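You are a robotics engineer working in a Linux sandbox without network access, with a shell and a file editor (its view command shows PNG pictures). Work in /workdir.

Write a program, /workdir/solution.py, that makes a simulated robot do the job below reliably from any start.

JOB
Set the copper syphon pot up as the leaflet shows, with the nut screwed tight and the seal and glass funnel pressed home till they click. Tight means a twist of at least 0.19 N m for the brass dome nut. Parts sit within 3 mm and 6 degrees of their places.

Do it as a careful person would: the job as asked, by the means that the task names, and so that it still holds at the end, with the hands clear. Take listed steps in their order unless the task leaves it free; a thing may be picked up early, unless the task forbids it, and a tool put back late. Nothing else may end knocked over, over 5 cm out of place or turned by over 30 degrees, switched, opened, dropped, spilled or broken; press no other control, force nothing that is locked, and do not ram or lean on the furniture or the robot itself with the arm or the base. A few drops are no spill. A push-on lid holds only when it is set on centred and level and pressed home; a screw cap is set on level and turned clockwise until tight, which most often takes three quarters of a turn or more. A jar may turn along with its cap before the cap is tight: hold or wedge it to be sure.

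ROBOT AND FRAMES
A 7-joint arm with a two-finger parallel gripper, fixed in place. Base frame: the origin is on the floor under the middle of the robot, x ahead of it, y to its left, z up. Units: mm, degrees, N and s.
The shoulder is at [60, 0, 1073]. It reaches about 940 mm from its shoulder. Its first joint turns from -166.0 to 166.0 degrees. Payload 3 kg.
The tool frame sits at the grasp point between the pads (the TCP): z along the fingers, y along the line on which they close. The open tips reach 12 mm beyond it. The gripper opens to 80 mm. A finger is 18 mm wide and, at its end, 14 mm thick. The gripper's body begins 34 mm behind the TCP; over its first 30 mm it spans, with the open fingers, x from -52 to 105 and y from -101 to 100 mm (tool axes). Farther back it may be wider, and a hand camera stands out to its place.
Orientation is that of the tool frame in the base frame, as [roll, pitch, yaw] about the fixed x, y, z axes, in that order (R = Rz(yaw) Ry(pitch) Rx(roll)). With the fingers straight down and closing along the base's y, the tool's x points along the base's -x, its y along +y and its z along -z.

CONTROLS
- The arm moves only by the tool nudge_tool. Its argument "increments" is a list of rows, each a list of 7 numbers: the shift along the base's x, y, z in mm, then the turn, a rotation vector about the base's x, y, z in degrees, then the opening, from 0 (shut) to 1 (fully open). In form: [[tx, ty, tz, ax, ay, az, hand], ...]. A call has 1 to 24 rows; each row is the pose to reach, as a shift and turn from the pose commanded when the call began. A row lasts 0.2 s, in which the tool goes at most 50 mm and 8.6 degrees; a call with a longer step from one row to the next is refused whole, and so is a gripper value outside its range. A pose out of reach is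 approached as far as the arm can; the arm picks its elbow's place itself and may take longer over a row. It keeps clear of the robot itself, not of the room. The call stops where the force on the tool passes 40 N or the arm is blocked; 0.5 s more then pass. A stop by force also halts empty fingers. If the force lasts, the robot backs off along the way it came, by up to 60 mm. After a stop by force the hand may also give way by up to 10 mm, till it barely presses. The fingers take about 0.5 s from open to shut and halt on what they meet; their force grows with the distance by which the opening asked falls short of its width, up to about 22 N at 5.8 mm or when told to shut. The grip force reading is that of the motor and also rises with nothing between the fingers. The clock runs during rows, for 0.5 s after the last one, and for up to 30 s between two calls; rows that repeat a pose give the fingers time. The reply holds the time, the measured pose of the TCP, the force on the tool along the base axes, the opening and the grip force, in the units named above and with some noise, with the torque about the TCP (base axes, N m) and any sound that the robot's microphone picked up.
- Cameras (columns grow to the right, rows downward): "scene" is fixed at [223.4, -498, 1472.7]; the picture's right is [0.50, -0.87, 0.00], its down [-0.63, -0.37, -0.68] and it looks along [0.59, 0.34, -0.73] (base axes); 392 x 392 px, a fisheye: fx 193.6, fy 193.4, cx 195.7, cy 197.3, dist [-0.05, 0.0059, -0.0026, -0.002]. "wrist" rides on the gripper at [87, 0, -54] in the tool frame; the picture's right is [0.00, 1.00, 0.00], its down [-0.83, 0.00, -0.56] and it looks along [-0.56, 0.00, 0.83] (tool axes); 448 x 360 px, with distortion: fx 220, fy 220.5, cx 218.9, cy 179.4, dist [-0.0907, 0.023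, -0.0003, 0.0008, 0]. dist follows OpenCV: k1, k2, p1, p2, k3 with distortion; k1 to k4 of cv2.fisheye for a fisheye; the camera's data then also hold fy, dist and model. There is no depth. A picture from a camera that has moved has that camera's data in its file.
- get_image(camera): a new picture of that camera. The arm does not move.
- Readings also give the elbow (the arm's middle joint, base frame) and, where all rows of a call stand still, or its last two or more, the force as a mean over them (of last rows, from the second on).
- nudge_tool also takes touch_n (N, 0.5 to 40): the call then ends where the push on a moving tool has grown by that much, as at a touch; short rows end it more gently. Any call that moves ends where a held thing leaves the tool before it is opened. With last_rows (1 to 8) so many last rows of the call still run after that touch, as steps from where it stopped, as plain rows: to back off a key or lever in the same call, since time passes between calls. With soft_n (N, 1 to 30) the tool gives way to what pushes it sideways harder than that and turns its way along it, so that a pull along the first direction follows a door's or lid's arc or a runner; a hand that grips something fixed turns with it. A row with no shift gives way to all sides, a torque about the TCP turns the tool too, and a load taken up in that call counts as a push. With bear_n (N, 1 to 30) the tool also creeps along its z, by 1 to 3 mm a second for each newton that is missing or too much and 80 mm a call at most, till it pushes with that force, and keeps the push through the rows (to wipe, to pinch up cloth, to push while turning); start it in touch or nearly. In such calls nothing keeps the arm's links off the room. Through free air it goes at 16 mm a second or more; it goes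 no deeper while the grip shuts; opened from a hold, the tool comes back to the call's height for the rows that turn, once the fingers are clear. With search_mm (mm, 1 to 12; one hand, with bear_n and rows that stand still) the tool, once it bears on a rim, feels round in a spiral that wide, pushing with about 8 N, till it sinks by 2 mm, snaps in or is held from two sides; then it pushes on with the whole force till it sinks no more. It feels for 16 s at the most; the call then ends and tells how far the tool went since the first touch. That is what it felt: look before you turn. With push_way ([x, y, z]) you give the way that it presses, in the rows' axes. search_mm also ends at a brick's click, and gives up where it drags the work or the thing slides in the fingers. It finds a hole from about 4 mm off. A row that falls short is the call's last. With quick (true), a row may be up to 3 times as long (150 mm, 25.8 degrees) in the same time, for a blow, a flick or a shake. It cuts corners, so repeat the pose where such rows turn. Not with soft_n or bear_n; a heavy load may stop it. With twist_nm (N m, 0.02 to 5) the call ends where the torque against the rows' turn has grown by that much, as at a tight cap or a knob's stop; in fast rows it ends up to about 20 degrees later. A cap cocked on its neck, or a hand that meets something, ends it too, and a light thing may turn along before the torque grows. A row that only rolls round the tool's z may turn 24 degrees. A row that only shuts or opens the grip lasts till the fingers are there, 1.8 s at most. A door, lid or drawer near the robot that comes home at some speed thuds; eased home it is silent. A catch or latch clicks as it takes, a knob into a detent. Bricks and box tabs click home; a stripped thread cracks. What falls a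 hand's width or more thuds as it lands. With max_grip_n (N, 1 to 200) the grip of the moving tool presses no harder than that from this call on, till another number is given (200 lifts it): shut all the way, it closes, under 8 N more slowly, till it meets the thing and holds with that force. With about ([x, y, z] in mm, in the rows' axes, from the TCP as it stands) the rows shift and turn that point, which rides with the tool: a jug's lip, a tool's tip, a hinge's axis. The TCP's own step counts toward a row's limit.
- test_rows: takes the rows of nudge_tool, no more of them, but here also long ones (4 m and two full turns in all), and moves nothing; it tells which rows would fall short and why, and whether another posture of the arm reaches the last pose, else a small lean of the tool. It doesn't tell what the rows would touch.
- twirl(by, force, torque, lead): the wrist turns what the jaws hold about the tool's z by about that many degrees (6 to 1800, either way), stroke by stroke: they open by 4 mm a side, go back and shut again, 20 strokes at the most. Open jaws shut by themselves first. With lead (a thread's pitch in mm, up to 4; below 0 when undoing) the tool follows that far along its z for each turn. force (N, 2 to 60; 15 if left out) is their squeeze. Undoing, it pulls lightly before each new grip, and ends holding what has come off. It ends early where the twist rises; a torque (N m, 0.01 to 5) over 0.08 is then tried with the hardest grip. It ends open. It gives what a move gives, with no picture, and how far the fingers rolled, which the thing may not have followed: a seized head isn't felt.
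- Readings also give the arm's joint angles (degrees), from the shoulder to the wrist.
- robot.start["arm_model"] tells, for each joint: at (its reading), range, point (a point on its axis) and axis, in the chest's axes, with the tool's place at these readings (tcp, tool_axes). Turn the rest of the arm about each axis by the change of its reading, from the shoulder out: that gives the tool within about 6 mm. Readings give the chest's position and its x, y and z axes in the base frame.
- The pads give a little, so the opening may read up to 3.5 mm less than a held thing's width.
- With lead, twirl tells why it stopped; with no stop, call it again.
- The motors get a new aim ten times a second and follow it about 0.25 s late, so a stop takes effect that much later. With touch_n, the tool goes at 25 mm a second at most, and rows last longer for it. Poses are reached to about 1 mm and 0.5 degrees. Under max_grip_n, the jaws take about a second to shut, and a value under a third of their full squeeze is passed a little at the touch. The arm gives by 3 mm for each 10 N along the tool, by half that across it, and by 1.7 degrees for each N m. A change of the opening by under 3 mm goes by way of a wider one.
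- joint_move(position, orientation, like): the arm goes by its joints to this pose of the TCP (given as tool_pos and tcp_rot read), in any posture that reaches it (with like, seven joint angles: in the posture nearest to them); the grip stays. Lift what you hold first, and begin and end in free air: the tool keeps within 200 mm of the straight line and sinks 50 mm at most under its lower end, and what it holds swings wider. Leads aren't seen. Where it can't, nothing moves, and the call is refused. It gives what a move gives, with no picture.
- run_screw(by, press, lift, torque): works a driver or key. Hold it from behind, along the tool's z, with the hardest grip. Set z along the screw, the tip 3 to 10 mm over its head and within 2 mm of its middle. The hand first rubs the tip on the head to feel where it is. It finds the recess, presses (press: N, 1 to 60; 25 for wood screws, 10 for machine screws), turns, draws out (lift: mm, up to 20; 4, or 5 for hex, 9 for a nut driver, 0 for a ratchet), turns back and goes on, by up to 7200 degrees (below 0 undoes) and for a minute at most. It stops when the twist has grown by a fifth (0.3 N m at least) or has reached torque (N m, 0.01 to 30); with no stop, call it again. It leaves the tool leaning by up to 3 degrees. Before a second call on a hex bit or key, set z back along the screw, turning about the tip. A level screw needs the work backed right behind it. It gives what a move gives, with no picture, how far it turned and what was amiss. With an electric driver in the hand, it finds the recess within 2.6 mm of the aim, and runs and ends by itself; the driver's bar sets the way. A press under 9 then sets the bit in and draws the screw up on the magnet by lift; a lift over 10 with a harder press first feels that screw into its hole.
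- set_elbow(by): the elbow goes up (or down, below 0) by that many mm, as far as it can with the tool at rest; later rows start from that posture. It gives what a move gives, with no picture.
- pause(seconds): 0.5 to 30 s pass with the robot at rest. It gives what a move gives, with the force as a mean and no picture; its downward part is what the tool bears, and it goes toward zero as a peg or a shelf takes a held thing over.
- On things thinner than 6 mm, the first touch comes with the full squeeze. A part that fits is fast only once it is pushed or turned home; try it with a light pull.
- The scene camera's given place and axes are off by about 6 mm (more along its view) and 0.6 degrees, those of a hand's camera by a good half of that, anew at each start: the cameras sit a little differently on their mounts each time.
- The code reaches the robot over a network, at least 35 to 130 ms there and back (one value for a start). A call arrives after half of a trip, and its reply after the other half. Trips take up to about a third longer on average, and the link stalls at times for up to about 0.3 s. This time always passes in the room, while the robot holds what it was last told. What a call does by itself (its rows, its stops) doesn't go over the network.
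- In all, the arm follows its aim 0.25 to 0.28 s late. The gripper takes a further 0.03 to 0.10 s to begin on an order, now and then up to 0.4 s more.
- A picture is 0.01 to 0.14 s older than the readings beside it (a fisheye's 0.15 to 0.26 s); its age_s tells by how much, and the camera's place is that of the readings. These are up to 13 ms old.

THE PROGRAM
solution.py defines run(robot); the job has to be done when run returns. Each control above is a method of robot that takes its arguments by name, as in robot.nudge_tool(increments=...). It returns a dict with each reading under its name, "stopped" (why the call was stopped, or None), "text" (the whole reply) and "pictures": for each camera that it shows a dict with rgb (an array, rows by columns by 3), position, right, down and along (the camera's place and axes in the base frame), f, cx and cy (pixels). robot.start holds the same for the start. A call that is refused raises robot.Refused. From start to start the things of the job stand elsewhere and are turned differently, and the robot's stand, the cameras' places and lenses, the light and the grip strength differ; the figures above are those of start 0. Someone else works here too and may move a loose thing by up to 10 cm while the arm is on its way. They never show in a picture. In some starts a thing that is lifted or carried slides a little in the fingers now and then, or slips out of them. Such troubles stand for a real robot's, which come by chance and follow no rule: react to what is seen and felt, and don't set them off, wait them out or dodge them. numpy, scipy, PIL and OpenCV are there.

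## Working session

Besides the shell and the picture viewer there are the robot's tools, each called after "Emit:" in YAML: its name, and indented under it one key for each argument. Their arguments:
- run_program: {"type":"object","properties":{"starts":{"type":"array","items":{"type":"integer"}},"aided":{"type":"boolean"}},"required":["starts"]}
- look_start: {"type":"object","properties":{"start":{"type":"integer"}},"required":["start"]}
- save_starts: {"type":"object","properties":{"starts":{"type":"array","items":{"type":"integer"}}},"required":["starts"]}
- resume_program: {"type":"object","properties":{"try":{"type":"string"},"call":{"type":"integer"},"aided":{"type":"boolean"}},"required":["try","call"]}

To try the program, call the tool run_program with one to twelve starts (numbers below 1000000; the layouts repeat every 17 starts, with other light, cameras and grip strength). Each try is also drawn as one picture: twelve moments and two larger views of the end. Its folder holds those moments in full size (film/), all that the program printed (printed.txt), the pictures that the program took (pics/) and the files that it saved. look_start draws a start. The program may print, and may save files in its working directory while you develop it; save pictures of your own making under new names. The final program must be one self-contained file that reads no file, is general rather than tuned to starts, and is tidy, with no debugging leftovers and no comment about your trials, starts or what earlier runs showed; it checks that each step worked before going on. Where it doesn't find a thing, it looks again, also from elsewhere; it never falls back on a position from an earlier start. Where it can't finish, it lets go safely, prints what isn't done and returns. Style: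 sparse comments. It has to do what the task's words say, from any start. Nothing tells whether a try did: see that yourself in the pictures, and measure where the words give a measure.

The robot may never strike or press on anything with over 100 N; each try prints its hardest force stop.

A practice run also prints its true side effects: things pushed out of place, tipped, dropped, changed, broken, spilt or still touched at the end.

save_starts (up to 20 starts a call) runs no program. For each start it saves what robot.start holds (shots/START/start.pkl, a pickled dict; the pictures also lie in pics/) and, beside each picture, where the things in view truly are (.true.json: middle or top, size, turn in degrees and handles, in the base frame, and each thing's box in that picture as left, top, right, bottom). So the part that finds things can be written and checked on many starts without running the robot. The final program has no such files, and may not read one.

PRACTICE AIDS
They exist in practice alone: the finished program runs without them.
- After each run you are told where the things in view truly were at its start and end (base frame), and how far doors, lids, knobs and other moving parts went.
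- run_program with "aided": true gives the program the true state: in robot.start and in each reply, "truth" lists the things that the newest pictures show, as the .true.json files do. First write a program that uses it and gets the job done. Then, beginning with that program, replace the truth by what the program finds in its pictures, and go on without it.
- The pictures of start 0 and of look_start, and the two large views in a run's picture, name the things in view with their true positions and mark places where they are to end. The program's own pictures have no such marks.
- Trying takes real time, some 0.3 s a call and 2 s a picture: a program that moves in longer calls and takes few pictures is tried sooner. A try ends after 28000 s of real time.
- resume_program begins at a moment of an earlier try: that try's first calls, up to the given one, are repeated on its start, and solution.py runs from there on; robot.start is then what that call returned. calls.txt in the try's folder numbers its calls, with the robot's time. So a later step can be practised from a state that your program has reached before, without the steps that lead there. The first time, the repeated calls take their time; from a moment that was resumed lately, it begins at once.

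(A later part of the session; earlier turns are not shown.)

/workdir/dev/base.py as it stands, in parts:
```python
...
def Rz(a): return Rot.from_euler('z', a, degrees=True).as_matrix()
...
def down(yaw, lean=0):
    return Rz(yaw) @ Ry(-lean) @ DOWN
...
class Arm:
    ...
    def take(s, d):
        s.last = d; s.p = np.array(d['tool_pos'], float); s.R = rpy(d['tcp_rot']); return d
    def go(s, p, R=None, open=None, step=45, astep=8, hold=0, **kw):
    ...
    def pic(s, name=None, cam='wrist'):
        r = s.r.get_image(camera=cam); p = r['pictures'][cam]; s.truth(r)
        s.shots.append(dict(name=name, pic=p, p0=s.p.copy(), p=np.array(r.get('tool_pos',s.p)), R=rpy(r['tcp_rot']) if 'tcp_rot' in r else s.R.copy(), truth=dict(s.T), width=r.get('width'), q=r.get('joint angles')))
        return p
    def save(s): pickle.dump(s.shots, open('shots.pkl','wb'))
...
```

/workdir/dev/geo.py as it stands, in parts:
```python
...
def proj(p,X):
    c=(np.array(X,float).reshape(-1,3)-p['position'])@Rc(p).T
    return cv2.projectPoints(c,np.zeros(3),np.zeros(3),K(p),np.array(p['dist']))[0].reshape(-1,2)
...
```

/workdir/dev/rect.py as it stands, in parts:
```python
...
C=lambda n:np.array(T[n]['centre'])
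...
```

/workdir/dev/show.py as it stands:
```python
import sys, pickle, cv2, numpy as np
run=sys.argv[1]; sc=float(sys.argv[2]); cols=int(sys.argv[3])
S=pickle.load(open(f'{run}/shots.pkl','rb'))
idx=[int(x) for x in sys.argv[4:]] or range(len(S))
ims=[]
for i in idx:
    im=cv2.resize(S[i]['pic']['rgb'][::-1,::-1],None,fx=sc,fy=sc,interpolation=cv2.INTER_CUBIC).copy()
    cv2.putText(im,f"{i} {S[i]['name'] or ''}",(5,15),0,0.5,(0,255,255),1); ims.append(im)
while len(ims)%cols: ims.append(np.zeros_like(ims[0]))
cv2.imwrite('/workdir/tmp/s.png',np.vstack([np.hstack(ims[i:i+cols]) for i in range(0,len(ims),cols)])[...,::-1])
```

View /workdir/tmp/s.png

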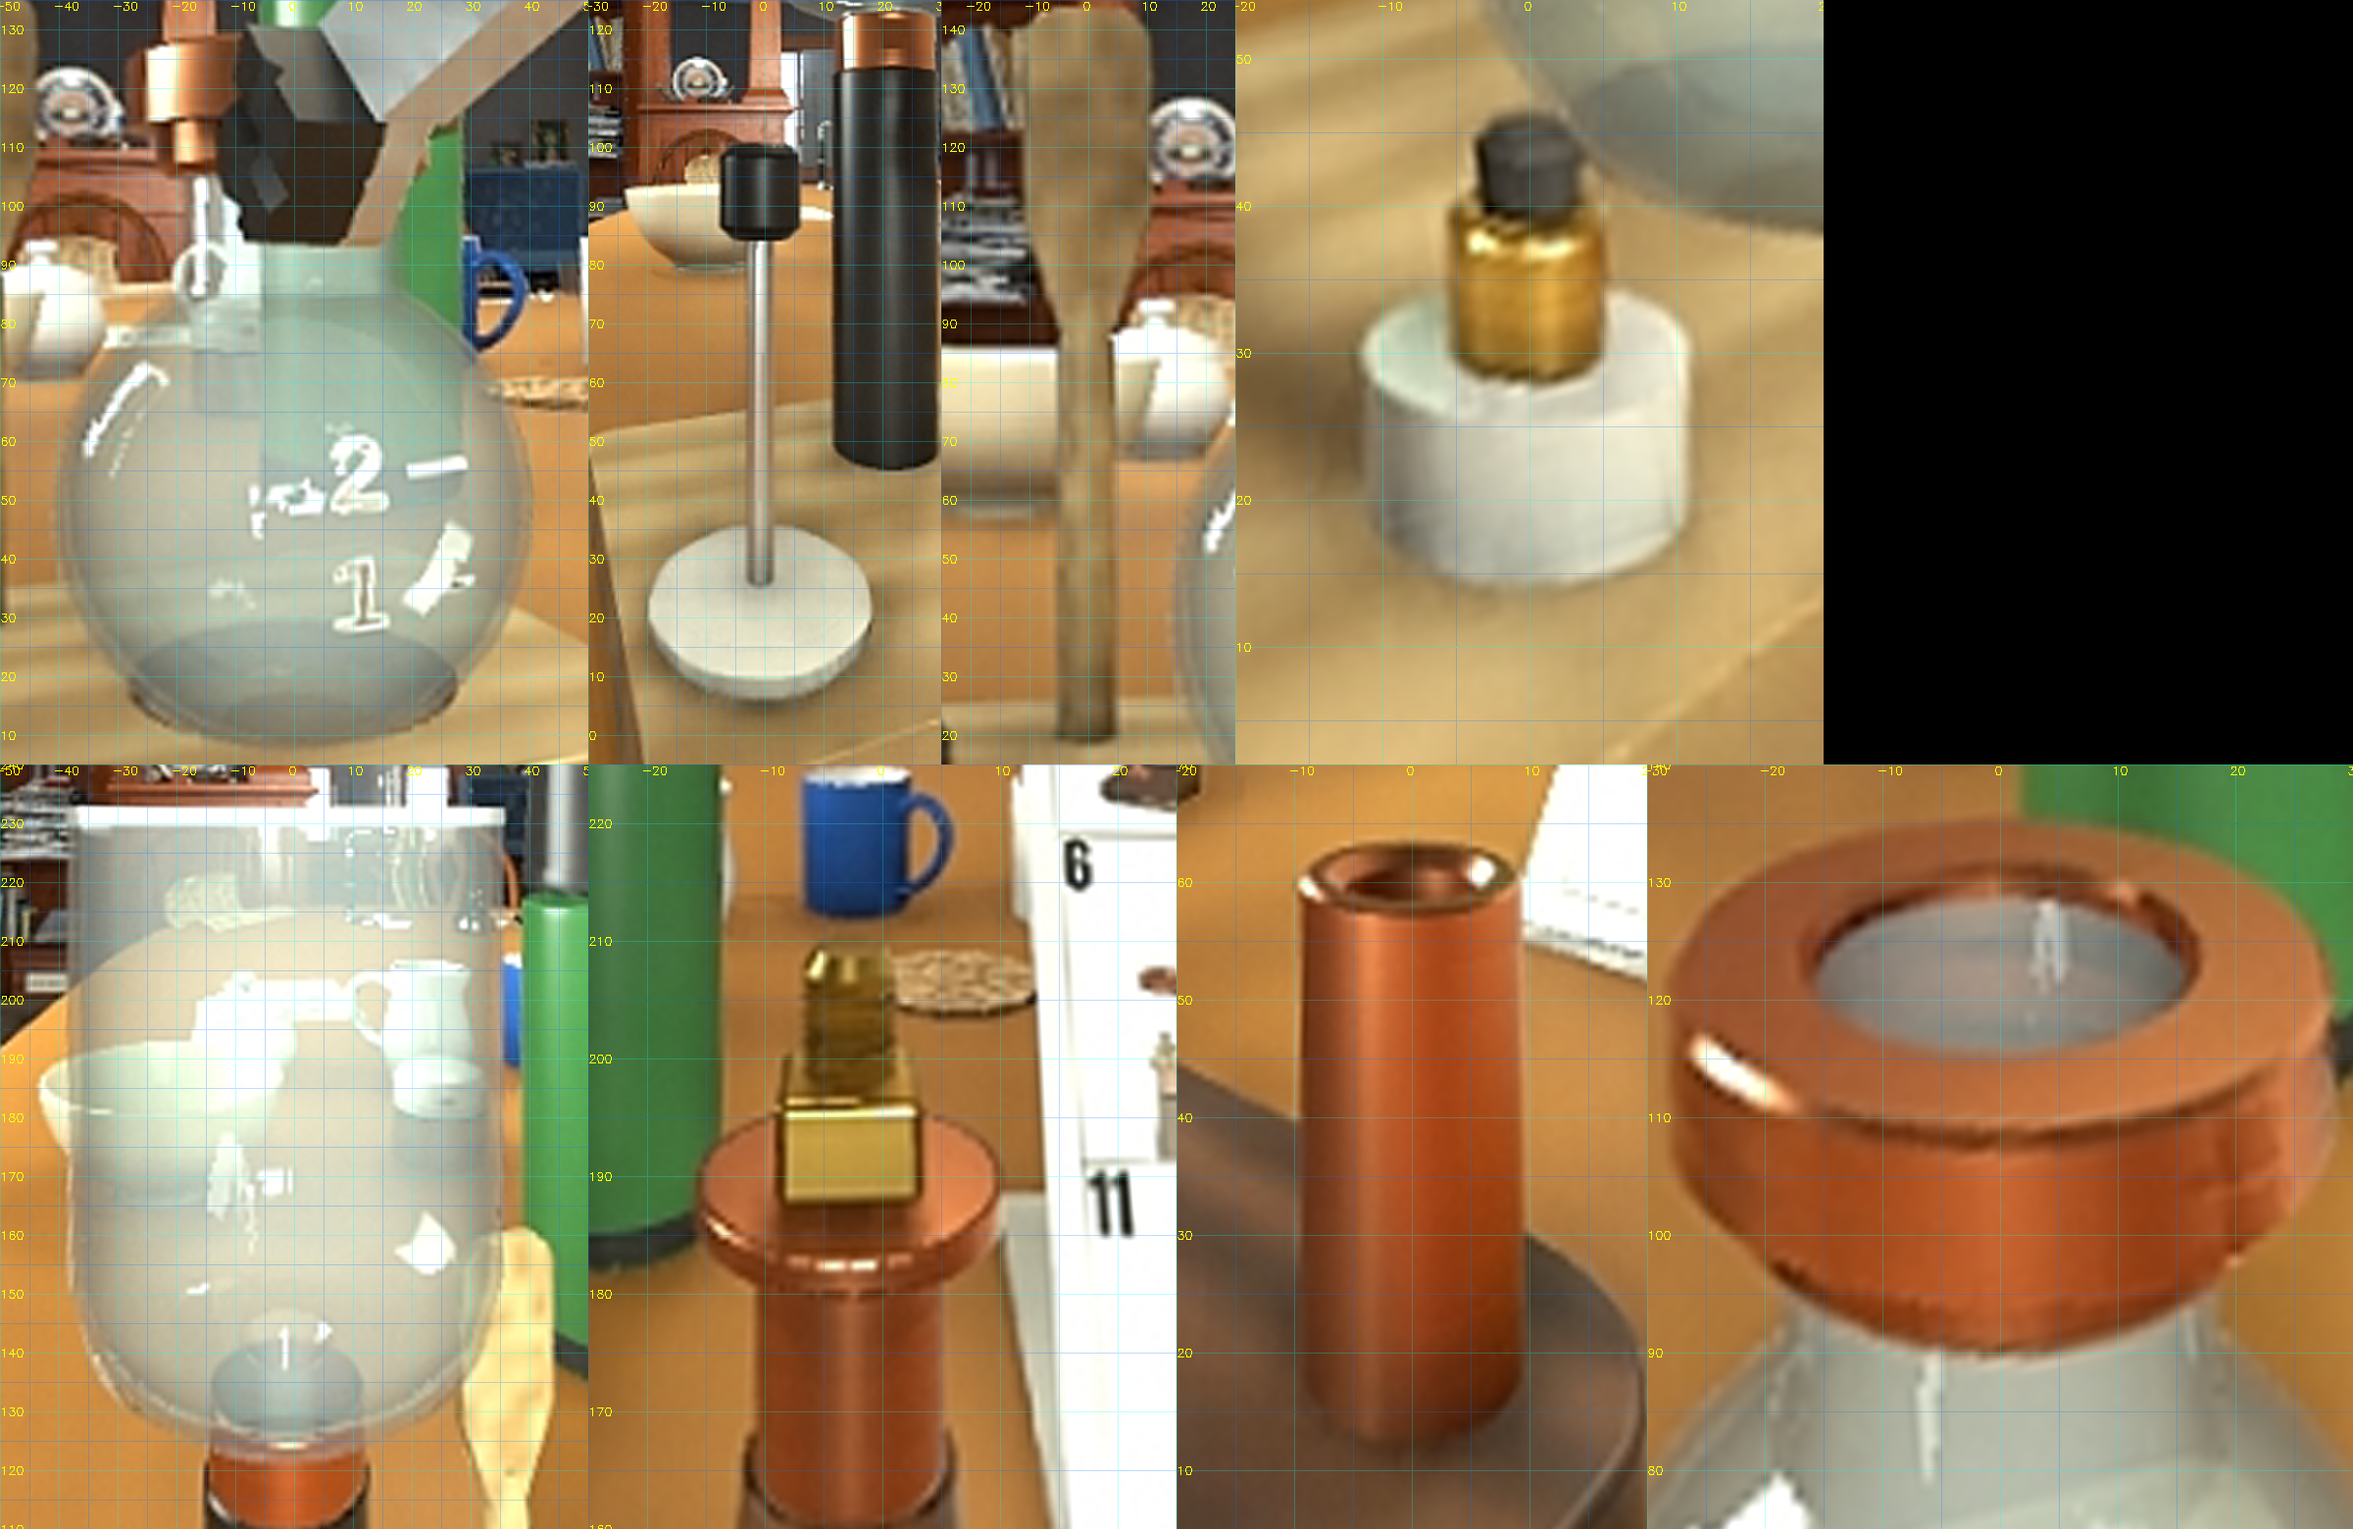

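```bash
cd /workdir && cat >> dev/rect.py <<'E'
def plan(p,c,yaw,z,w,h,sc):
    a,b=np.meshgrid(np.arange(-w,w,1/sc),np.arange(h,-h,-1/sc)); y=np.radians(yaw)
    X=np.r_[c[:2],z]+a[...,None]*[np.cos(y),np.sin(y),0]+b[...,None]*[-np.sin(y),np.cos(y),0]
    uv=proj(p,X).reshape(*a.shape,2).astype('f4')
    im=cv2.remap(p['rgb'],uv[...,0],uv[...,1],cv2.INTER_CUBIC); o=im.copy()
    for k in range(-200,200,10):
        cv2.line(o,(int((k+w)*sc),0),(int((k+w)*sc),2000),(0,255,255),1); cv2.line(o,(0,int((h-k)*sc)),(2000,int((h-k)*sc)),(0,255,255),1)
    im=cv2.addWeighted(im,.8,o,.2,0)
    for k in range(-200,200,10): cv2.putText(im,str(k),(0,int((h-k)*sc)+4),0,.35,(255,255,0),1); cv2.putText(im,str(k),(int((k+w)*sc)-6,10),0,.35,(255,255,0),1)
    return im
def sheet(rows,f='/workdir/tmp/s.png'):
    R=[]
    for r in rows:
        h=max(i.shape[0] for i in r); R.append(np.hstack([np.pad(i,((0,h-i.shape[0]),(0,0),(0,0))) for i in r]))
    w=max(i.shape[1] for i in R)
    cv2.imwrite(f,np.vstack([np.pad(i,((0,0),(0,w-i.shape[1]),(0,0))) for i in R])[...,::-1])
E
cat > tmp/a.py <<'E'
import sys; sys.path.insert(0,'/workdir/dev')
from rect import *
P=[s['pic'] for s in S]
sheet([[plan(P[10],C('stand'),-45,770,100,70,4),plan(P[16],C('arm'),-32,759,64,40,7)],[plan(P[11],C('stand'),-45,770,100,70,4),plan(P[20],C('board'),-25,770,128,70,3.5)]])
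from scipy.spatial.transform import Rotation as Rot
for n in ('globe','filter','holder','stirrer','funnel'):
    o=[]
    for s in (0,8,13):
        t={x['name'].split()[-1]:x for c in('wrist','scene') for x in json.load(open(f'shots/{s}/pics/000_{c}.true.json'))['things']} if (json:=__import__('json')) else 0
        o.append(Rot.from_euler('z',-t['board']['yaw'],degrees=True).apply(np.array(t[n]['centre'])-t['board']['centre']).round(1))
    print(n,o)
E
python3 tmp/a.py
```

```text
globe [array([ 59.6, -11.9,   8. ]), array([ 59.6, -12.3,   8. ]), array([ 60.6, -12.4,   8. ])]
filter [array([-92. , -27.5,  -7. ]), array([-92.4, -27.6,  -7. ]), array([-91.7, -28.8,  -7. ])]
holder [array([-14.3, -33.2, -35. ]), array([-14.7, -34.2, -35. ]), array([-13.3, -33.7, -35. ])]
stirrer [array([14. , 36.3, 13. ]), array([13.5, 35.8, 13. ]), array([14.1, 35.8, 13. ])]
funnel [array([-39.3,  20.3,  67. ]), array([-40.5,  20. ,  67. ]), array([-40. ,  19.8,  67. ])]
```

View /workdir/tmp/s.png

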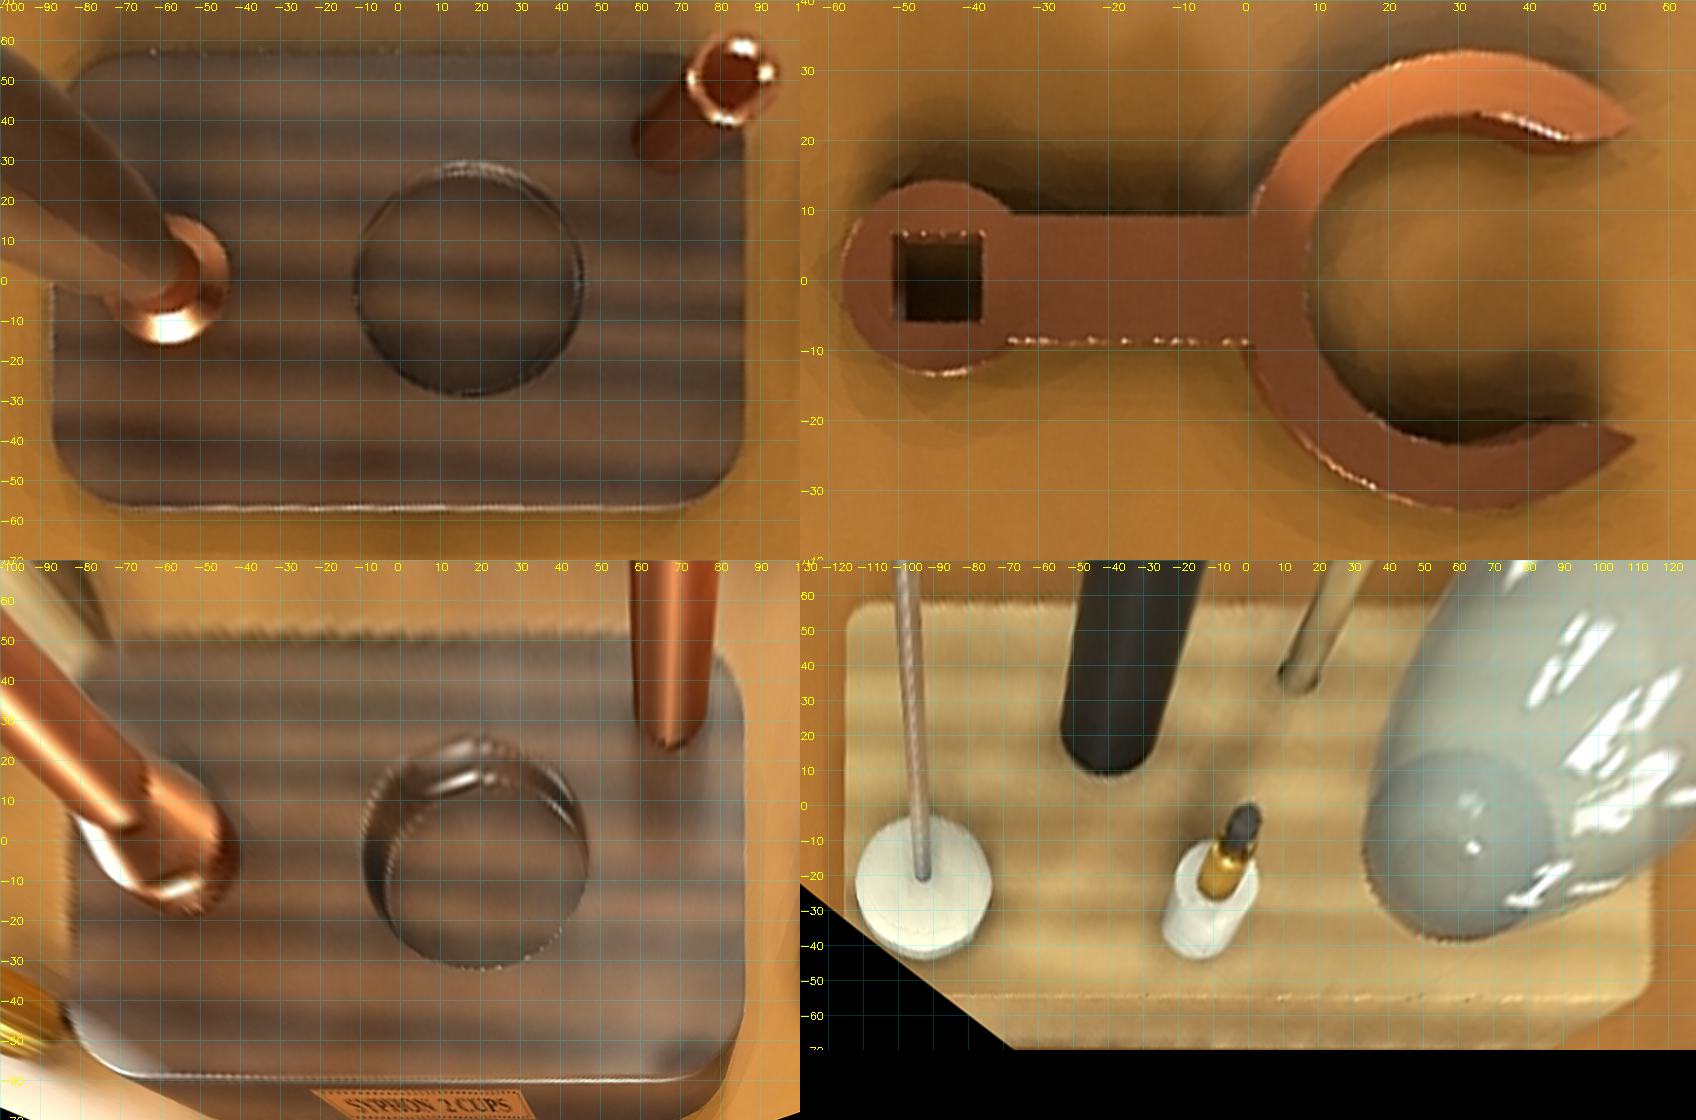

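```bash
cd /workdir && cat > dev/e1.py <<'E'
def run(robot):
    a = Arm(robot)
    s=robot.start['pictures']['scene']; print(s['position'],s['along'])
    c=np.array([300,590,1130.])
    a.go([400,400,1130])
    for yaw,lean,o in ((55,0,1),(145,0,1),(55,60,1),(145,60,1),(-35,60,1),(-35,90,0.2),(145,90,0.2),(100,90,0.2)):
        R=down(yaw,lean)
        r=a.go(c+R[:,2]*40,R,open=o,hold=3); print(r['tool_pos'],r['tcp_rot'],r['joint angles'])
        a.pic('hand','scene'); a.pic('w')
    a.save()
E
cat dev/base.py dev/e1.py > solution.py
```

```text
(no output)
```

Emit:
run_program:
  starts: [12]

```text
start 12: the program ran to its end; ended at 29 s after 26 calls; force stops 0; side effects: none; picture: runs/006_start12/film.png
truly, at the start (base frame, mm): copper spirit burner middle [638.0, 379.0, 769.0], turned -44.0 degrees; white wick holder middle [393.0, 687.0, 775.0], turned -40.0 degrees; steel snuffer middle [398.0, 413.0, 761.0], turned -39.0 degrees; steel windscreen middle [698.0, 267.0, 777.0], turned -71.0 degrees; copper fork arm middle [314.0, 582.0, 754.0], turned -46.0 degrees; collared glass globe middle [463.0, 656.0, 818.0], turned -40.0 degrees; white cloth filter middle [337.0, 742.0, 803.0], turned -40.0 degrees; copper syphon lid middle [753.0, 370.0, 764.0], turned -41.0 degrees; round handled stirrer middle [459.0, 722.0, 823.0], turned -40.0 degrees; brass dome nut middle [429.0, 463.0, 761.0], turned -64.0 degrees; red rubber seal middle [526.0, 324.0, 760.0], turned -68.0 degrees; small glass funnel middle [407.0, 745.0, 877.0], turned -40.0 degrees; walnut syphon stand middle [535.0, 493.0, 854.0], turned -45.0 degrees
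truly, at the end (base frame, mm): copper spirit burner middle [638.0, 379.0, 769.0], turned -44.0 degrees; steel snuffer middle [398.0, 413.0, 761.0], turned -39.0 degrees; steel windscreen middle [698.0, 267.0, 777.0], turned -71.0 degrees; collared glass globe middle [463.0, 656.0, 818.0], turned -40.0 degrees; copper syphon lid middle [753.0, 370.0, 764.0], turned -41.0 degrees; round handled stirrer middle [459.0, 722.0, 823.0], turned -40.0 degrees; brass dome nut middle [429.0, 463.0, 761.0], turned -64.0 degrees; red rubber seal middle [526.0, 324.0, 760.0], turned -68.0 degrees; small glass funnel middle [407.0, 745.0, 877.0], turned -40.0 degrees; beech drying board middle [425.0, 704.0, 810.0], turned -40.0 degrees; walnut syphon stand middle [535.0, 493.0, 854.0], turned -45.0 degrees
[ 221.8  502.7 1312.1] [ 0.3085  0.4567 -0.8344]
[300.5, 588.7, 1088.7] [179.7, -0.2, -125.1] [51.5, 15.5, 18.2, 96.3, -4.8, 69.1, 15.9]
[300.4, 590.7, 1090.7] [-179.9, 0.2, -35.0] [42.8, 16.7, 28.4, 95.7, -8.2, 69.5, -71.9]
[319.1, 618.4, 1110.2] [-179.9, 60.0, -124.9] [133.3, 31.1, -82.7, 120.2, -62.0, -19.7, 86.5]
[290.8, 612.1, 1109.2] [-179.4, 60.1, -69.8] [10.4, 44.2, 63.8, 85.4, -163.5, -33.0, 110.6]
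[327.6, 570.1, 1109.9] [179.8, 60.1, 144.7] [95.1, 28.4, -18.6, 84.5, -45.5, 95.7, 118.7]
[333.1, 567.3, 1129.8] [-159.5, 89.9, 165.3] [102.9, 37.7, -25.7, 83.5, -63.6, 106.9, 118.5]
[323.5, 573.6, 1130.6] [-83.7, 89.8, -144.1] [90.7, 72.1, -31.6, 26.4, -54.7, 137.4, 97.1]
[312.0, 594.1, 1130.2] [24.6, 89.8, 22.4] [146.1, 47.0, -77.3, 110.9, -57.2, 54.4, 119.1]
```

```bash
cd /workdir && python3 dev/show.py runs/006_start12 1.3 4 0 2 4 6 8 10 12 14
```

```text
(no output)
```

View /workdir/tmp/s.png

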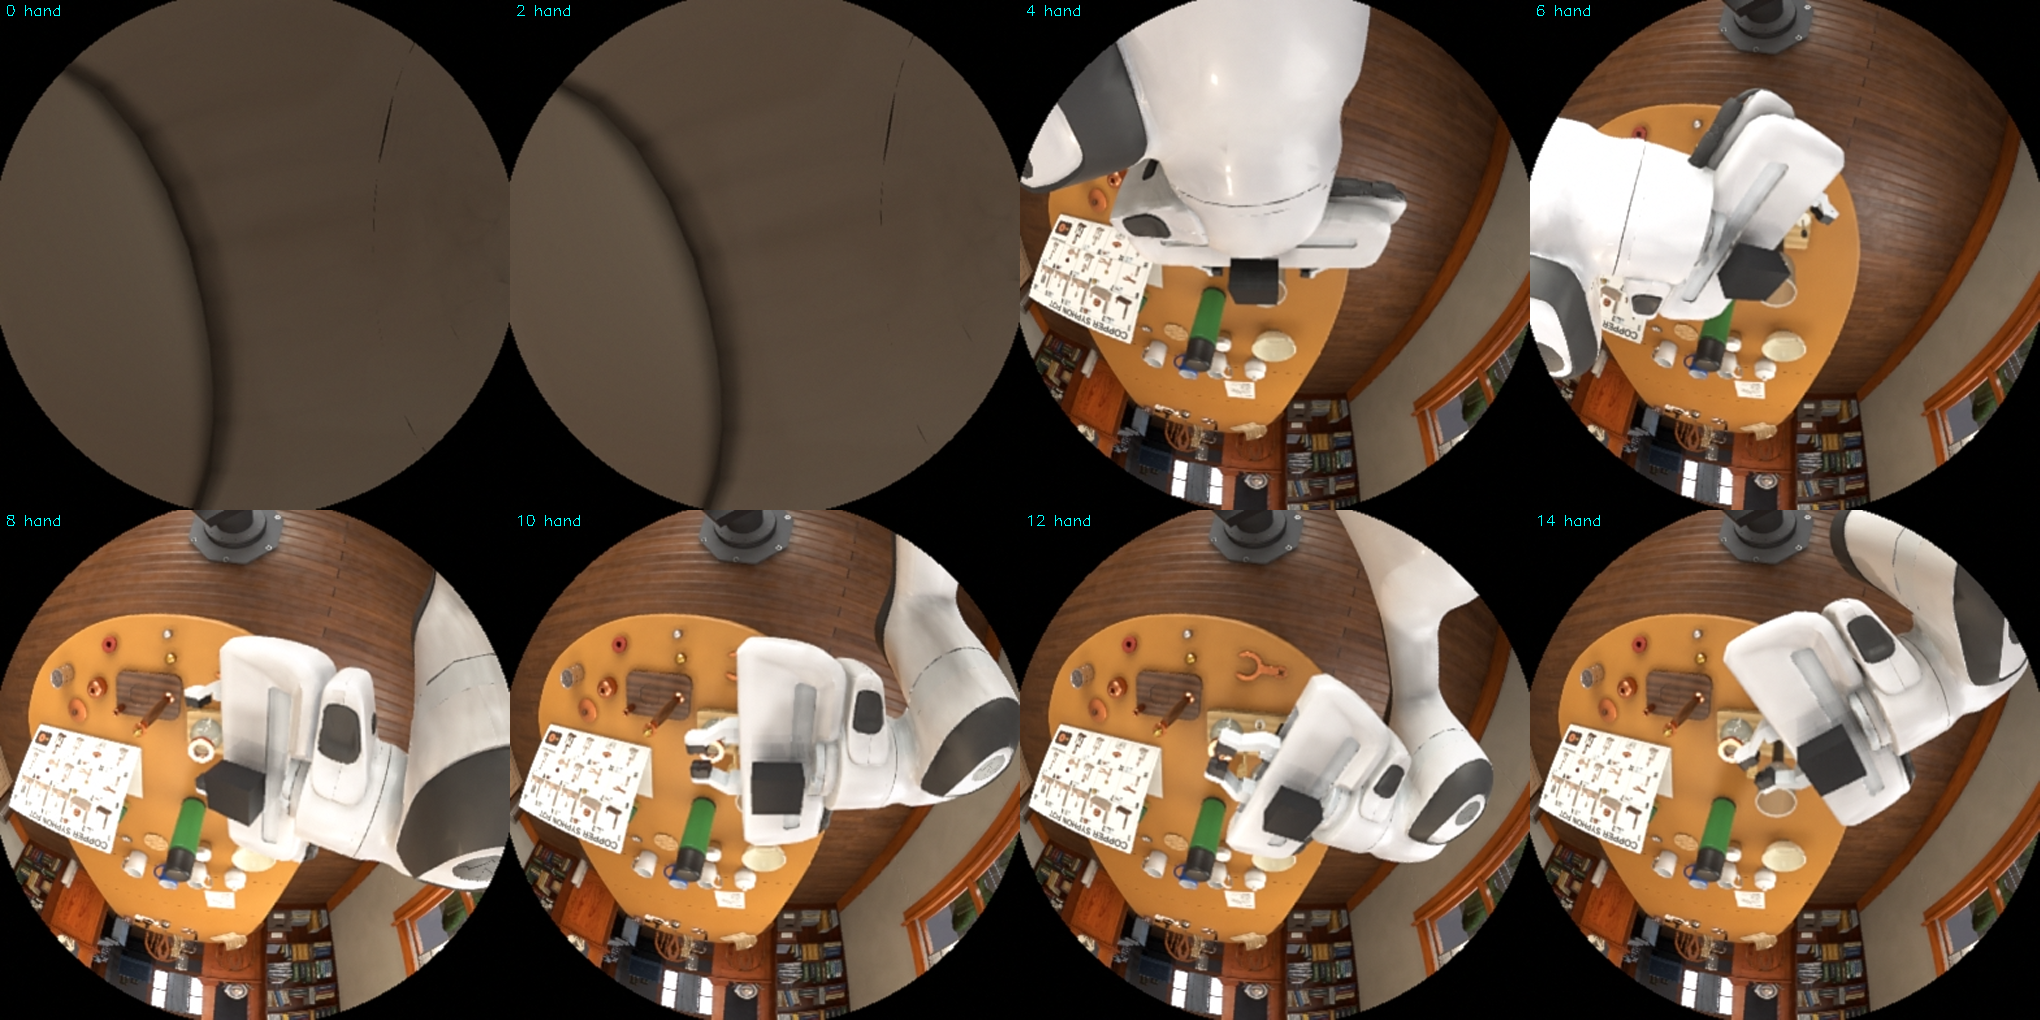

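```bash
cd /workdir && cat > dev/e1.py <<'E'
def run(robot):
    a = Arm(robot)
    s=robot.start['pictures']['scene']; print(s['position'],s['along'])
    al=np.array(s['along']); c=np.array(s['position'])+al*190
    a.go([400,400,1150])
    y=np.array([0.45,0.77,0.45]); y-=al*(al@y); y/=np.linalg.norm(y); x=np.cross(y,al)
    for name,X,Y,Z,o,d in (('x-',al,None,y,1,0),('x-',al,None,y,0,0),('x+',-al,None,y,1,20),('y',None,al,y,1,40),('y',None,-al,y,1,40),('z',None,x,-al*0.8+y*0.6,1,0),('z',x,None,-al*0.8+y*0.6,1,0)):
        if X is None: X=np.cross(Y,Z)
        else: Y=np.cross(Z,X)
        R=np.c_[X,Y,Z]
        try:
            r=a.take(robot.joint_move(position=list(c+al*d+Z*50),orientation=list(Rot.from_matrix(R).as_euler('xyz',degrees=True))))
        except robot.Refused as e: print(name,e); continue
        r=a.go(a.p,open=o,hold=4); print(r['tool_pos'],r['tcp_rot'],r['joint angles'])
        a.pic(name,'scene'); a.pic('w')
    a.save()
E
cat dev/base.py dev/e1.py > solution.py
```

```text
(no output)
```

Emit:
run_program:
  starts: [15]

```text
start 15: the program ran to its end; ended at 2 s after 8 calls; force stops 0; side effects: none; picture: runs/007_start15/film.png
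truly, at the start (base frame, mm): copper spirit burner middle [638.0, 388.0, 769.0], turned -46.0 degrees; steel snuffer middle [472.0, 361.0, 761.0], turned -77.0 degrees; steel windscreen middle [687.0, 272.0, 777.0], turned -16.0 degrees; copper fork arm middle [323.0, 590.0, 754.0], turned -42.0 degrees; collared glass globe middle [443.0, 700.0, 818.0], turned -30.0 degrees; white cloth filter middle [304.0, 763.0, 803.0], turned -30.0 degrees; copper syphon lid middle [757.0, 388.0, 764.0], turned -48.0 degrees; round handled stirrer middle [427.0, 765.0, 823.0], turned -30.0 degrees; brass dome nut middle [423.0, 445.0, 761.0], turned -82.0 degrees; red rubber seal middle [541.0, 315.0, 760.0], turned -55.0 degrees; small glass funnel middle [373.0, 778.0, 877.0], turned -30.0 degrees; walnut syphon stand middle [535.0, 493.0, 854.0], turned -45.0 degrees
truly, at the end (base frame, mm): copper spirit burner middle [638.0, 388.0, 769.0], turned -46.0 degrees; white wick holder middle [368.0, 719.0, 775.0], turned -30.0 degrees; steel snuffer middle [472.0, 361.0, 761.0], turned -77.0 degrees; steel windscreen middle [687.0, 272.0, 777.0], turned -16.0 degrees; copper fork arm middle [323.0, 590.0, 754.0], turned -42.0 degrees; collared glass globe middle [443.0, 700.0, 818.0], turned -30.0 degrees; white cloth filter middle [304.0, 763.0, 803.0], turned -30.0 degrees; copper syphon lid middle [757.0, 388.0, 764.0], turned -48.0 degrees; round handled stirrer middle [427.0, 765.0, 823.0], turned -30.0 degrees; brass dome nut middle [423.0, 445.0, 761.0], turned -82.0 degrees; red rubber seal middle [541.0, 315.0, 760.0], turned -55.0 degrees; small glass funnel middle [373.0, 778.0, 877.0], turned -30.0 degrees; walnut syphon stand middle [535.0, 493.0, 854.0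], turned -45.0 degrees
[ 400.   503.  1471.9] [-0.0009  0.5015 -0.8651]
x- it found no way there; nothing moved
x- it found no way there; nothing moved
x+ it found no way there; nothing moved
y it found no way there; nothing moved
y it found no way there; nothing moved
z it found no way there; nothing moved
z it found no way there; nothing moved
```

```bash
cd /workdir && cat > tmp/a.py <<'E'
import sys; sys.path.insert(0,'/workdir/dev')
from rect import *
S=pickle.load(open('runs/007_start15/shots.pkl','rb'))
def fproj(p,X):
    c=(X.reshape(-1,3)-p['position'])@Rc(p).T
    return cv2.fisheye.projectPoints(c[None],np.zeros(3),np.zeros(3),K(p),np.array(p['dist']))[0].reshape(-1,2)
ims=[]
for s in S[::2]:
    p=s['pic']; n=s['name'][0]; sc=2.4
    a,b=np.meshgrid(np.arange(-130,130,1/sc),np.arange(-200,40,1/sc)) if n!='z' else np.meshgrid(np.arange(-130,130,1/sc),np.arange(-120,120,1/sc))
    L={'x':np.stack([0*a,a,b],-1),'y':np.stack([a,0*a,b],-1),'z':np.stack([a,b,0*a-34],-1)}[n]
    uv=fproj(p,L@s['R'].T+s['p']).reshape(*a.shape,2).astype('f4')
    im=cv2.remap(p['rgb'],uv[...,0],uv[...,1],cv2.INTER_CUBIC); o=im.copy()
    for k in range(-200,200,20):
        x=int((k-a.min())*sc);y=int((k-b.min())*sc)
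        cv2.line(o,(x,0),(x,2000),(0,255,255),1); cv2.line(o,(0,y),(2000,y),(0,255,255),1)
        cv2.putText(im,str(k),(0,y+4),0,.4,(255,255,0),1); cv2.putText(im,str(k),(x-8,10),0,.4,(255,255,0),1)
    ims.append(cv2.addWeighted(im,.8,o,.2,0)); print(n,(s['R'].T@(p['position']-s['p'])).round())
sheet([ims[i:i+3] for i in range(0,len(ims),3)])
E
python3 tmp/a.py
```

```text
Traceback (most recent call last):
  File "/workdir/tmp/a.py", line 19, in <module>
    sheet([ims[i:i+3] for i in range(0,len(ims),3)])
    ~~~~~^^^^^^^^^^^^^^^^^^^^^^^^^^^^^^^^^^^^^^^^^^^
  File "/workdir/dev/rect.py", line 37, in sheet
    w=max(i.shape[1] for i in R)
ValueError: max() iterable argument is empty
```

View /workdir/tmp/s.png

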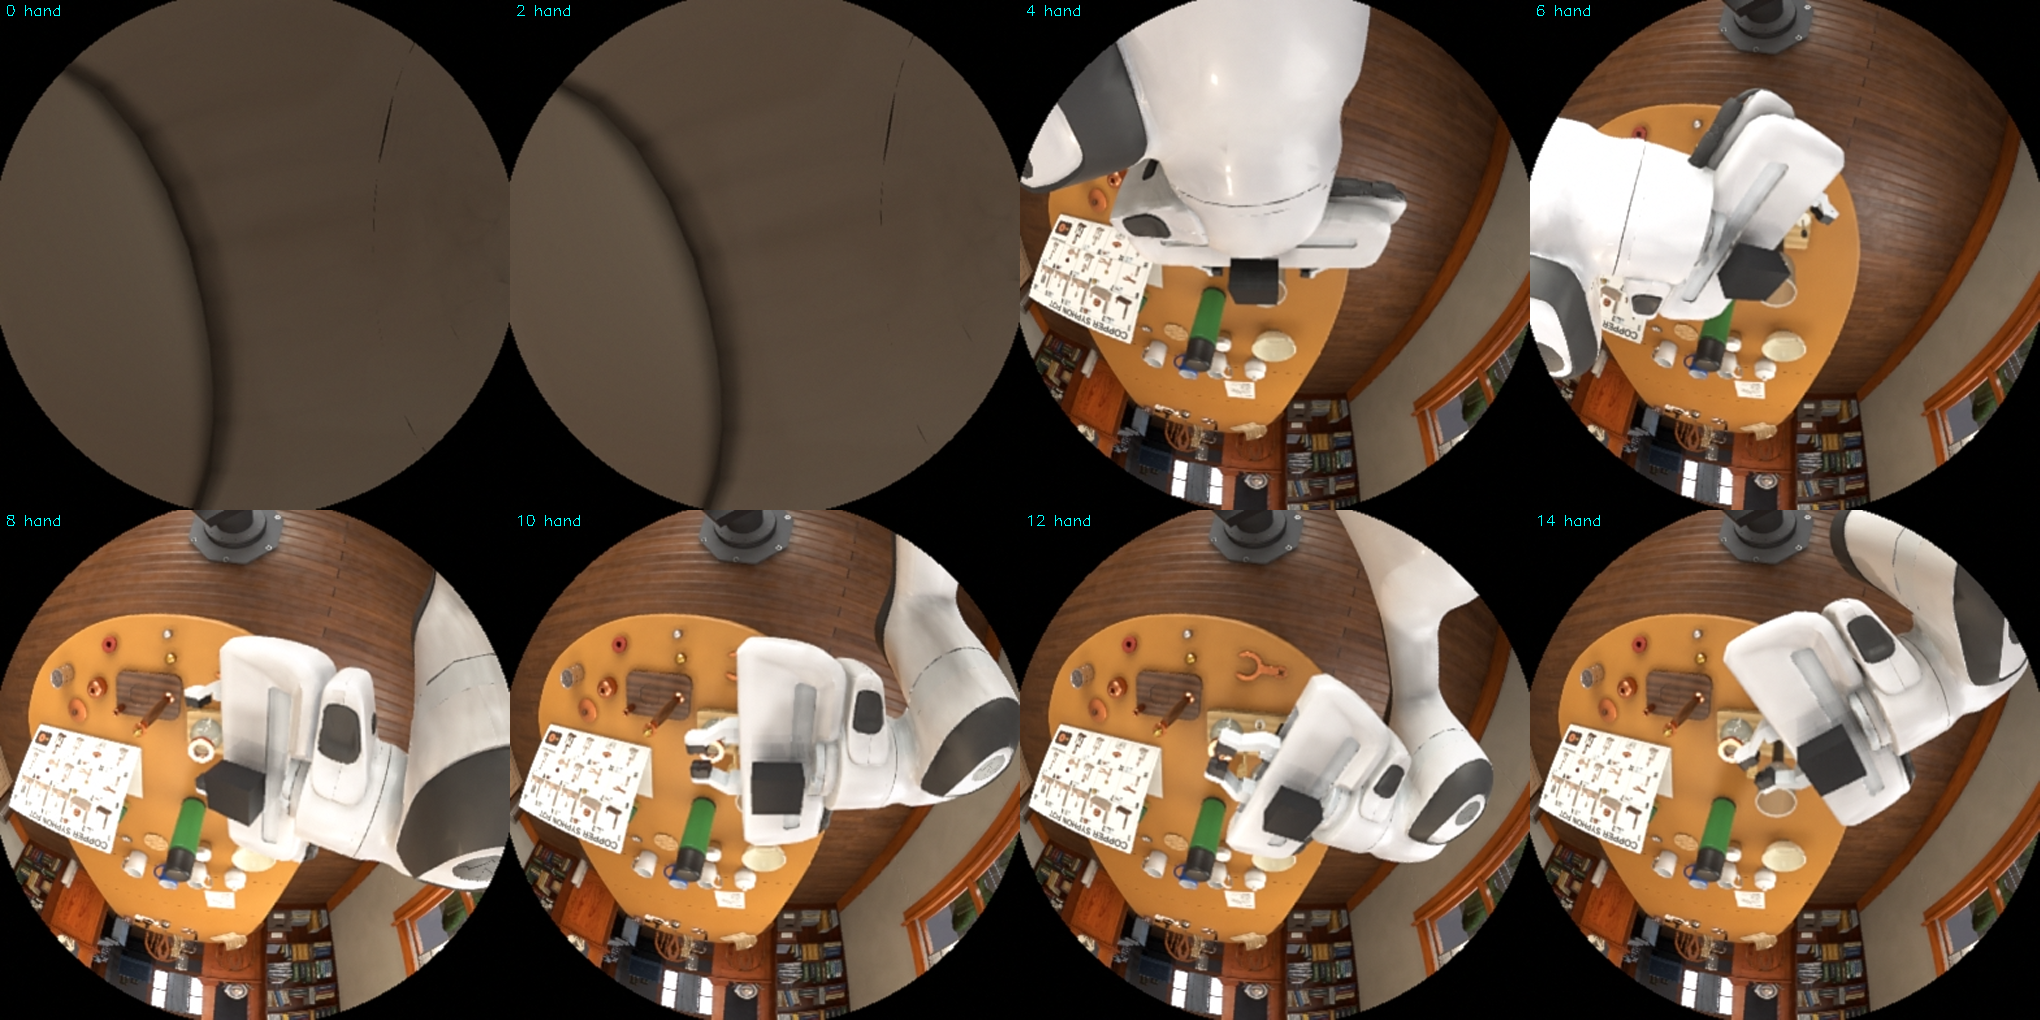

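```bash
cd /workdir && cat > dev/kin.py <<'E'
import numpy as np, pickle
from scipy.spatial.transform import Rotation as Rot
class Kin:
    def __init__(s,start):
        m=start['arm_model']; A=np.array(start['chest axes']).T; c=np.array(start['chest position'])
        s.at=np.array(m['at']); s.rng=np.array(m['range']); s.pt=np.array(m['point'])@A.T+c
        s.ax=np.array(m['axis'])@A.T; s.ax/=np.linalg.norm(s.ax,axis=1)[:,None]
        s.tcp=A@m['tcp']+c; s.R=Rot.from_matrix(A@np.array(m['tool_axes']).T).as_matrix()
    def fk(s,q):
        E=Rot.from_rotvec(s.ax*np.radians(q-s.at)[:,None]).as_matrix(); R=np.eye(3);t=np.zeros(3);P=[];A=[]
        for i in range(7):
            P.append(R@s.pt[i]+t);A.append(R@s.ax[i]); t=t+R@(s.pt[i]-E[i]@s.pt[i]); R=R@E[i]
        return R@s.tcp+t,R@s.R,np.array(P),np.array(A)
    def ik(s,p,R,q,n=60,margin=2):
        q=np.array(q,float)
        for _ in range(n):
            t,Q,P,A=s.fk(q); e=np.r_[p-t,200*Rot.from_matrix(R@Q.T).as_rotvec()]
            if np.linalg.norm(e)<.2: break
            J=np.vstack([np.cross(A,t-P).T,200*A.T])
            d=np.degrees(J.T@np.linalg.solve(J@J.T+100*np.eye(6),e)); d*=min(1,15/abs(d).max())
            q=np.clip(q+d,s.rng[:,0]+margin,s.rng[:,1]-margin)
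        return q,np.linalg.norm(e)
if __name__=='__main__':
    import re
    st=pickle.load(open('/workdir/shots/0/start.pkl','rb')); k=Kin(st)
    for l in open('/workdir/runs/005_start0/printed.txt'):
        m=re.findall(r'\[([^\]]*,[^\]]*)\]',l)
        if len(m)==2 and 'truth' not in l:
            p,q=[np.array(eval(x)) for x in m]; print((k.fk(q)[0]-p).round(1),end=' ')
    t,R,P,A=k.fk(np.zeros(7)); print();print(t.round(1),R.round(2),P.round(1),A.round(2),sep='\n')
E
python3 dev/kin.py
cat > tmp/a.py <<'E'
import sys; sys.path.insert(0,'/workdir/dev')
from kin import *
st=pickle.load(open('/workdir/shots/15/start.pkl','rb')); k=Kin(st)
s=st['pictures']['scene'];al=np.array(s['along']); c=np.array(s['position'])+al*190
y=np.array([0.45,0.77,0.45]); y-=al*(al@y); y/=np.linalg.norm(y); x=np.cross(y,al)
for name,X,Y,Z,o,d in (('x-',al,None,y,1,0),('x-',al,None,y,0,0),('x+',-al,None,y,1,20),('y',None,al,y,1,40),('y',None,-al,y,1,40),('z',None,x,-al*0.8+y*0.6,1,0),('z',x,None,-al*0.8+y*0.6,1,0)):
        if X is None: X=np.cross(Y,Z)
        else: Y=np.cross(Z,X)
        R=np.c_[X,Y,Z]; b=min((k.ik(c+al*d+Z*50,R,np.random.uniform(k.rng[:,0],k.rng[:,1])) for _ in range(10)),key=lambda a:a[1]); print(name,b[0].round(),b[1])
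E
python3 tmp/a.py
```

```text
[ 0.1  0.  -0.2] [ 0.1 -0.4 -0.4] [ 0.2 -0.7 -0. ] [0.1 0.4 0.3] [0.1 0.5 0.1] [-0.2  0.6  0.1] [ 0.1 -0.3  0.1] [-0.3  0.  -0. ] [ 0.1 -0.5 -0.4] [-0.4  0.3  0.1] [ 0.2 -0.1  0.6] [-0.4 -0.2 -0.4] [0.6 0.2 0.3] [0.3 0.1 0.3] [ 0.6 -0.1  0.5] [-0.1 -0.1 -0.3] [ 0.6 -0.4 -0.2] [ 0.7 -0.4 -0. ] [ 0.   0.1 -0.1] [-1.2  0.6 -0.1] [-0.2 -0.2  0.1] 
[-2.8100e+01 -1.0000e-01  1.9799e+03]
[[ 1.  0. -0.]
 [-0.  1. -0.]
 [ 0.  0.  1.]]
[[  59.9    0.  1072.8]
 [  59.9    0.  1072.8]
 [  59.9    0.  1388.8]
 [ 142.4    0.  1388.8]
 [  59.9   -0.  1772.9]
 [  59.9   -0.  1772.9]
 [ -28.1   -0.  1879.9]]
[[ 0.  0.  1.]
 [-0.  1.  0.]
 [-0.  0.  1.]
 [-0.  1. -0.]
 [-0. -0.  1.]
 [-0.  1.  0.]
 [-0. -0.  1.]]
x- [ -0.  95. 113. 100. 162.  35. 100.] 14.414647230379924
x- [ 122.   93. -112.  100. -162.   34.  -74.] 14.620585363714522
x+ [ 129.   32.  -80.  103. -162.   47.   41.] 35.18366435758213
y [ -4.  81. 102. 100. 162.  40.  31.] 0.19885875507819914
y [ 126.   79. -101.   99. -161.   37.   -7.] 0.008560290569481533
z [  73.   26.  -11.   99. -161.  112. -167.] 0.014215102918029444
z [ -61.  -60.  101.   95. -115.   87.  -53.] 0.0010415417910845629
```

```bash
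cd /workdir && cat > dev/e1.py <<'E'
def run(robot):
    a = Arm(robot)
    a.go([400,400,1150])
    c=np.array([400,600,1270.])
    for lean,roll,o in ((90,0,1),(90,0,0),(90,-90,0),(90,-180,1),(150,-180,1),(150,-90,1)):
        R=down(65,lean)@Rz(roll)
        r=a.go(c+([0,60,0] if lean>100 else 0),R,open=o,hold=4); print(r['tool_pos'],r['tcp_rot'],r['joint angles'])
        a.pic({0:'x',-90:'y',-180:'x'}[roll] if lean<100 else 'z','scene'); a.pic('w')
    a.save()
E
cat dev/base.py dev/e1.py > solution.py
cat > tmp/a.py <<'E'
import sys; sys.path.insert(0,'/workdir/dev')
from rect import *
S=pickle.load(open('runs/008_start15/shots.pkl','rb'))
def fproj(p,X):
    c=(X.reshape(-1,3)-p['position'])@Rc(p).T
    return cv2.fisheye.projectPoints(c[None],np.zeros(3),np.zeros(3),K(p),np.array(p['dist']))[0].reshape(-1,2)
ims=[]
for s in S[::2]:
    p=s['pic']; n=s['name'][0]; sc=2.4
    a,b=np.meshgrid(np.arange(-130,130,1/sc),np.arange(-200,40,1/sc)) if n!='z' else np.meshgrid(np.arange(-130,130,1/sc),np.arange(-120,120,1/sc))
    L={'x':np.stack([0*a,a,b],-1),'y':np.stack([a,0*a,b],-1),'z':np.stack([a,b,0*a-34],-1)}[n]
    uv=fproj(p,L@s['R'].T+s['p']).reshape(*a.shape,2).astype('f4')
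    im=cv2.remap(p['rgb'],uv[...,0],uv[...,1],cv2.INTER_CUBIC); o=im.copy()
    for k in range(-200,200,20):
        x=int((k-a.min())*sc);y=int((k-b.min())*sc)
        cv2.line(o,(x,0),(x,2000),(0,255,255),1); cv2.line(o,(0,y),(2000,y),(0,255,255),1)
        cv2.putText(im,str(k),(0,y+4),0,.4,(255,255,0),1); cv2.putText(im,str(k),(x-8,10),0,.4,(255,255,0),1)
    ims.append(cv2.addWeighted(im,.8,o,.2,0)); print(n,(s['R'].T@(p['position']-s['p'])).round())
sheet([ims[i:i+3] for i in range(0,len(ims),3)])
E
```

```text
(no output)
```

Emit:
run_program:
  starts: [15]

```text
start 15: the program ran to its end; ended at 18 s after 19 calls; force stops 0; side effects: none; picture: runs/008_start15/film.png
truly, at the start (base frame, mm): copper spirit burner middle [638.0, 388.0, 769.0], turned -46.0 degrees; steel snuffer middle [472.0, 361.0, 761.0], turned -77.0 degrees; steel windscreen middle [687.0, 272.0, 777.0], turned -16.0 degrees; copper fork arm middle [323.0, 590.0, 754.0], turned -42.0 degrees; collared glass globe middle [443.0, 700.0, 818.0], turned -30.0 degrees; white cloth filter middle [304.0, 763.0, 803.0], turned -30.0 degrees; copper syphon lid middle [757.0, 388.0, 764.0], turned -48.0 degrees; round handled stirrer middle [427.0, 765.0, 823.0], turned -30.0 degrees; brass dome nut middle [423.0, 445.0, 761.0], turned -82.0 degrees; red rubber seal middle [541.0, 315.0, 760.0], turned -55.0 degrees; small glass funnel middle [373.0, 778.0, 877.0], turned -30.0 degrees; walnut syphon stand middle [535.0, 493.0, 854.0], turned -45.0 degrees
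truly, at the end (base frame, mm): copper spirit burner middle [638.0, 388.0, 769.0], turned -46.0 degrees; steel snuffer middle [472.0, 361.0, 761.0], turned -77.0 degrees; steel windscreen middle [687.0, 272.0, 777.0], turned -16.0 degrees; white cloth filter middle [304.0, 763.0, 803.0], turned -30.0 degrees; copper syphon lid middle [757.0, 388.0, 764.0], turned -48.0 degrees; round handled stirrer middle [427.0, 765.0, 823.0], turned -30.0 degrees; brass dome nut middle [423.0, 445.0, 761.0], turned -82.0 degrees; red rubber seal middle [541.0, 315.0, 760.0], turned -55.0 degrees; small glass funnel middle [373.0, 778.0, 877.0], turned -30.0 degrees
[400.0, 600.7, 1270.9] [-177.1, 89.9, -112.0] [-36.9, -44.9, 81.7, 111.9, 149.4, 34.5, -107.2]
[399.8, 599.8, 1269.6] [163.3, 89.9, -131.6] [-36.7, -45.0, 81.6, 112.2, 149.6, 34.6, -107.4]
[400.1, 599.8, 1270.1] [-89.8, 0.1, -24.8] [-38.5, -54.5, 79.2, 113.5, 150.2, 39.4, -188.5]
[399.8, 599.3, 1270.3] [-89.7, -20.2, -24.9] [-38.8, -55.9, 78.8, 113.8, 150.5, 40.0, -207.7]
[399.8, 599.4, 1270.3] [-89.7, -20.1, -24.9] [-38.7, -55.9, 78.8, 113.8, 150.5, 40.0, -207.6]
[399.6, 600.5, 1270.2] [-89.2, -19.9, -25.0] [-38.9, -56.1, 79.0, 113.7, 151.3, 40.1, -207.9]
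```

```bash
cd /workdir && python3 tmp/a.py
```

```text
x [-201.  -41.  -89.]
x [-202.  -41.  -88.]
y [  40. -202.  -87.]
x [ 108. -176.  -86.]
z [ 108. -176.  -86.]
z [ 108. -177.  -86.]
```

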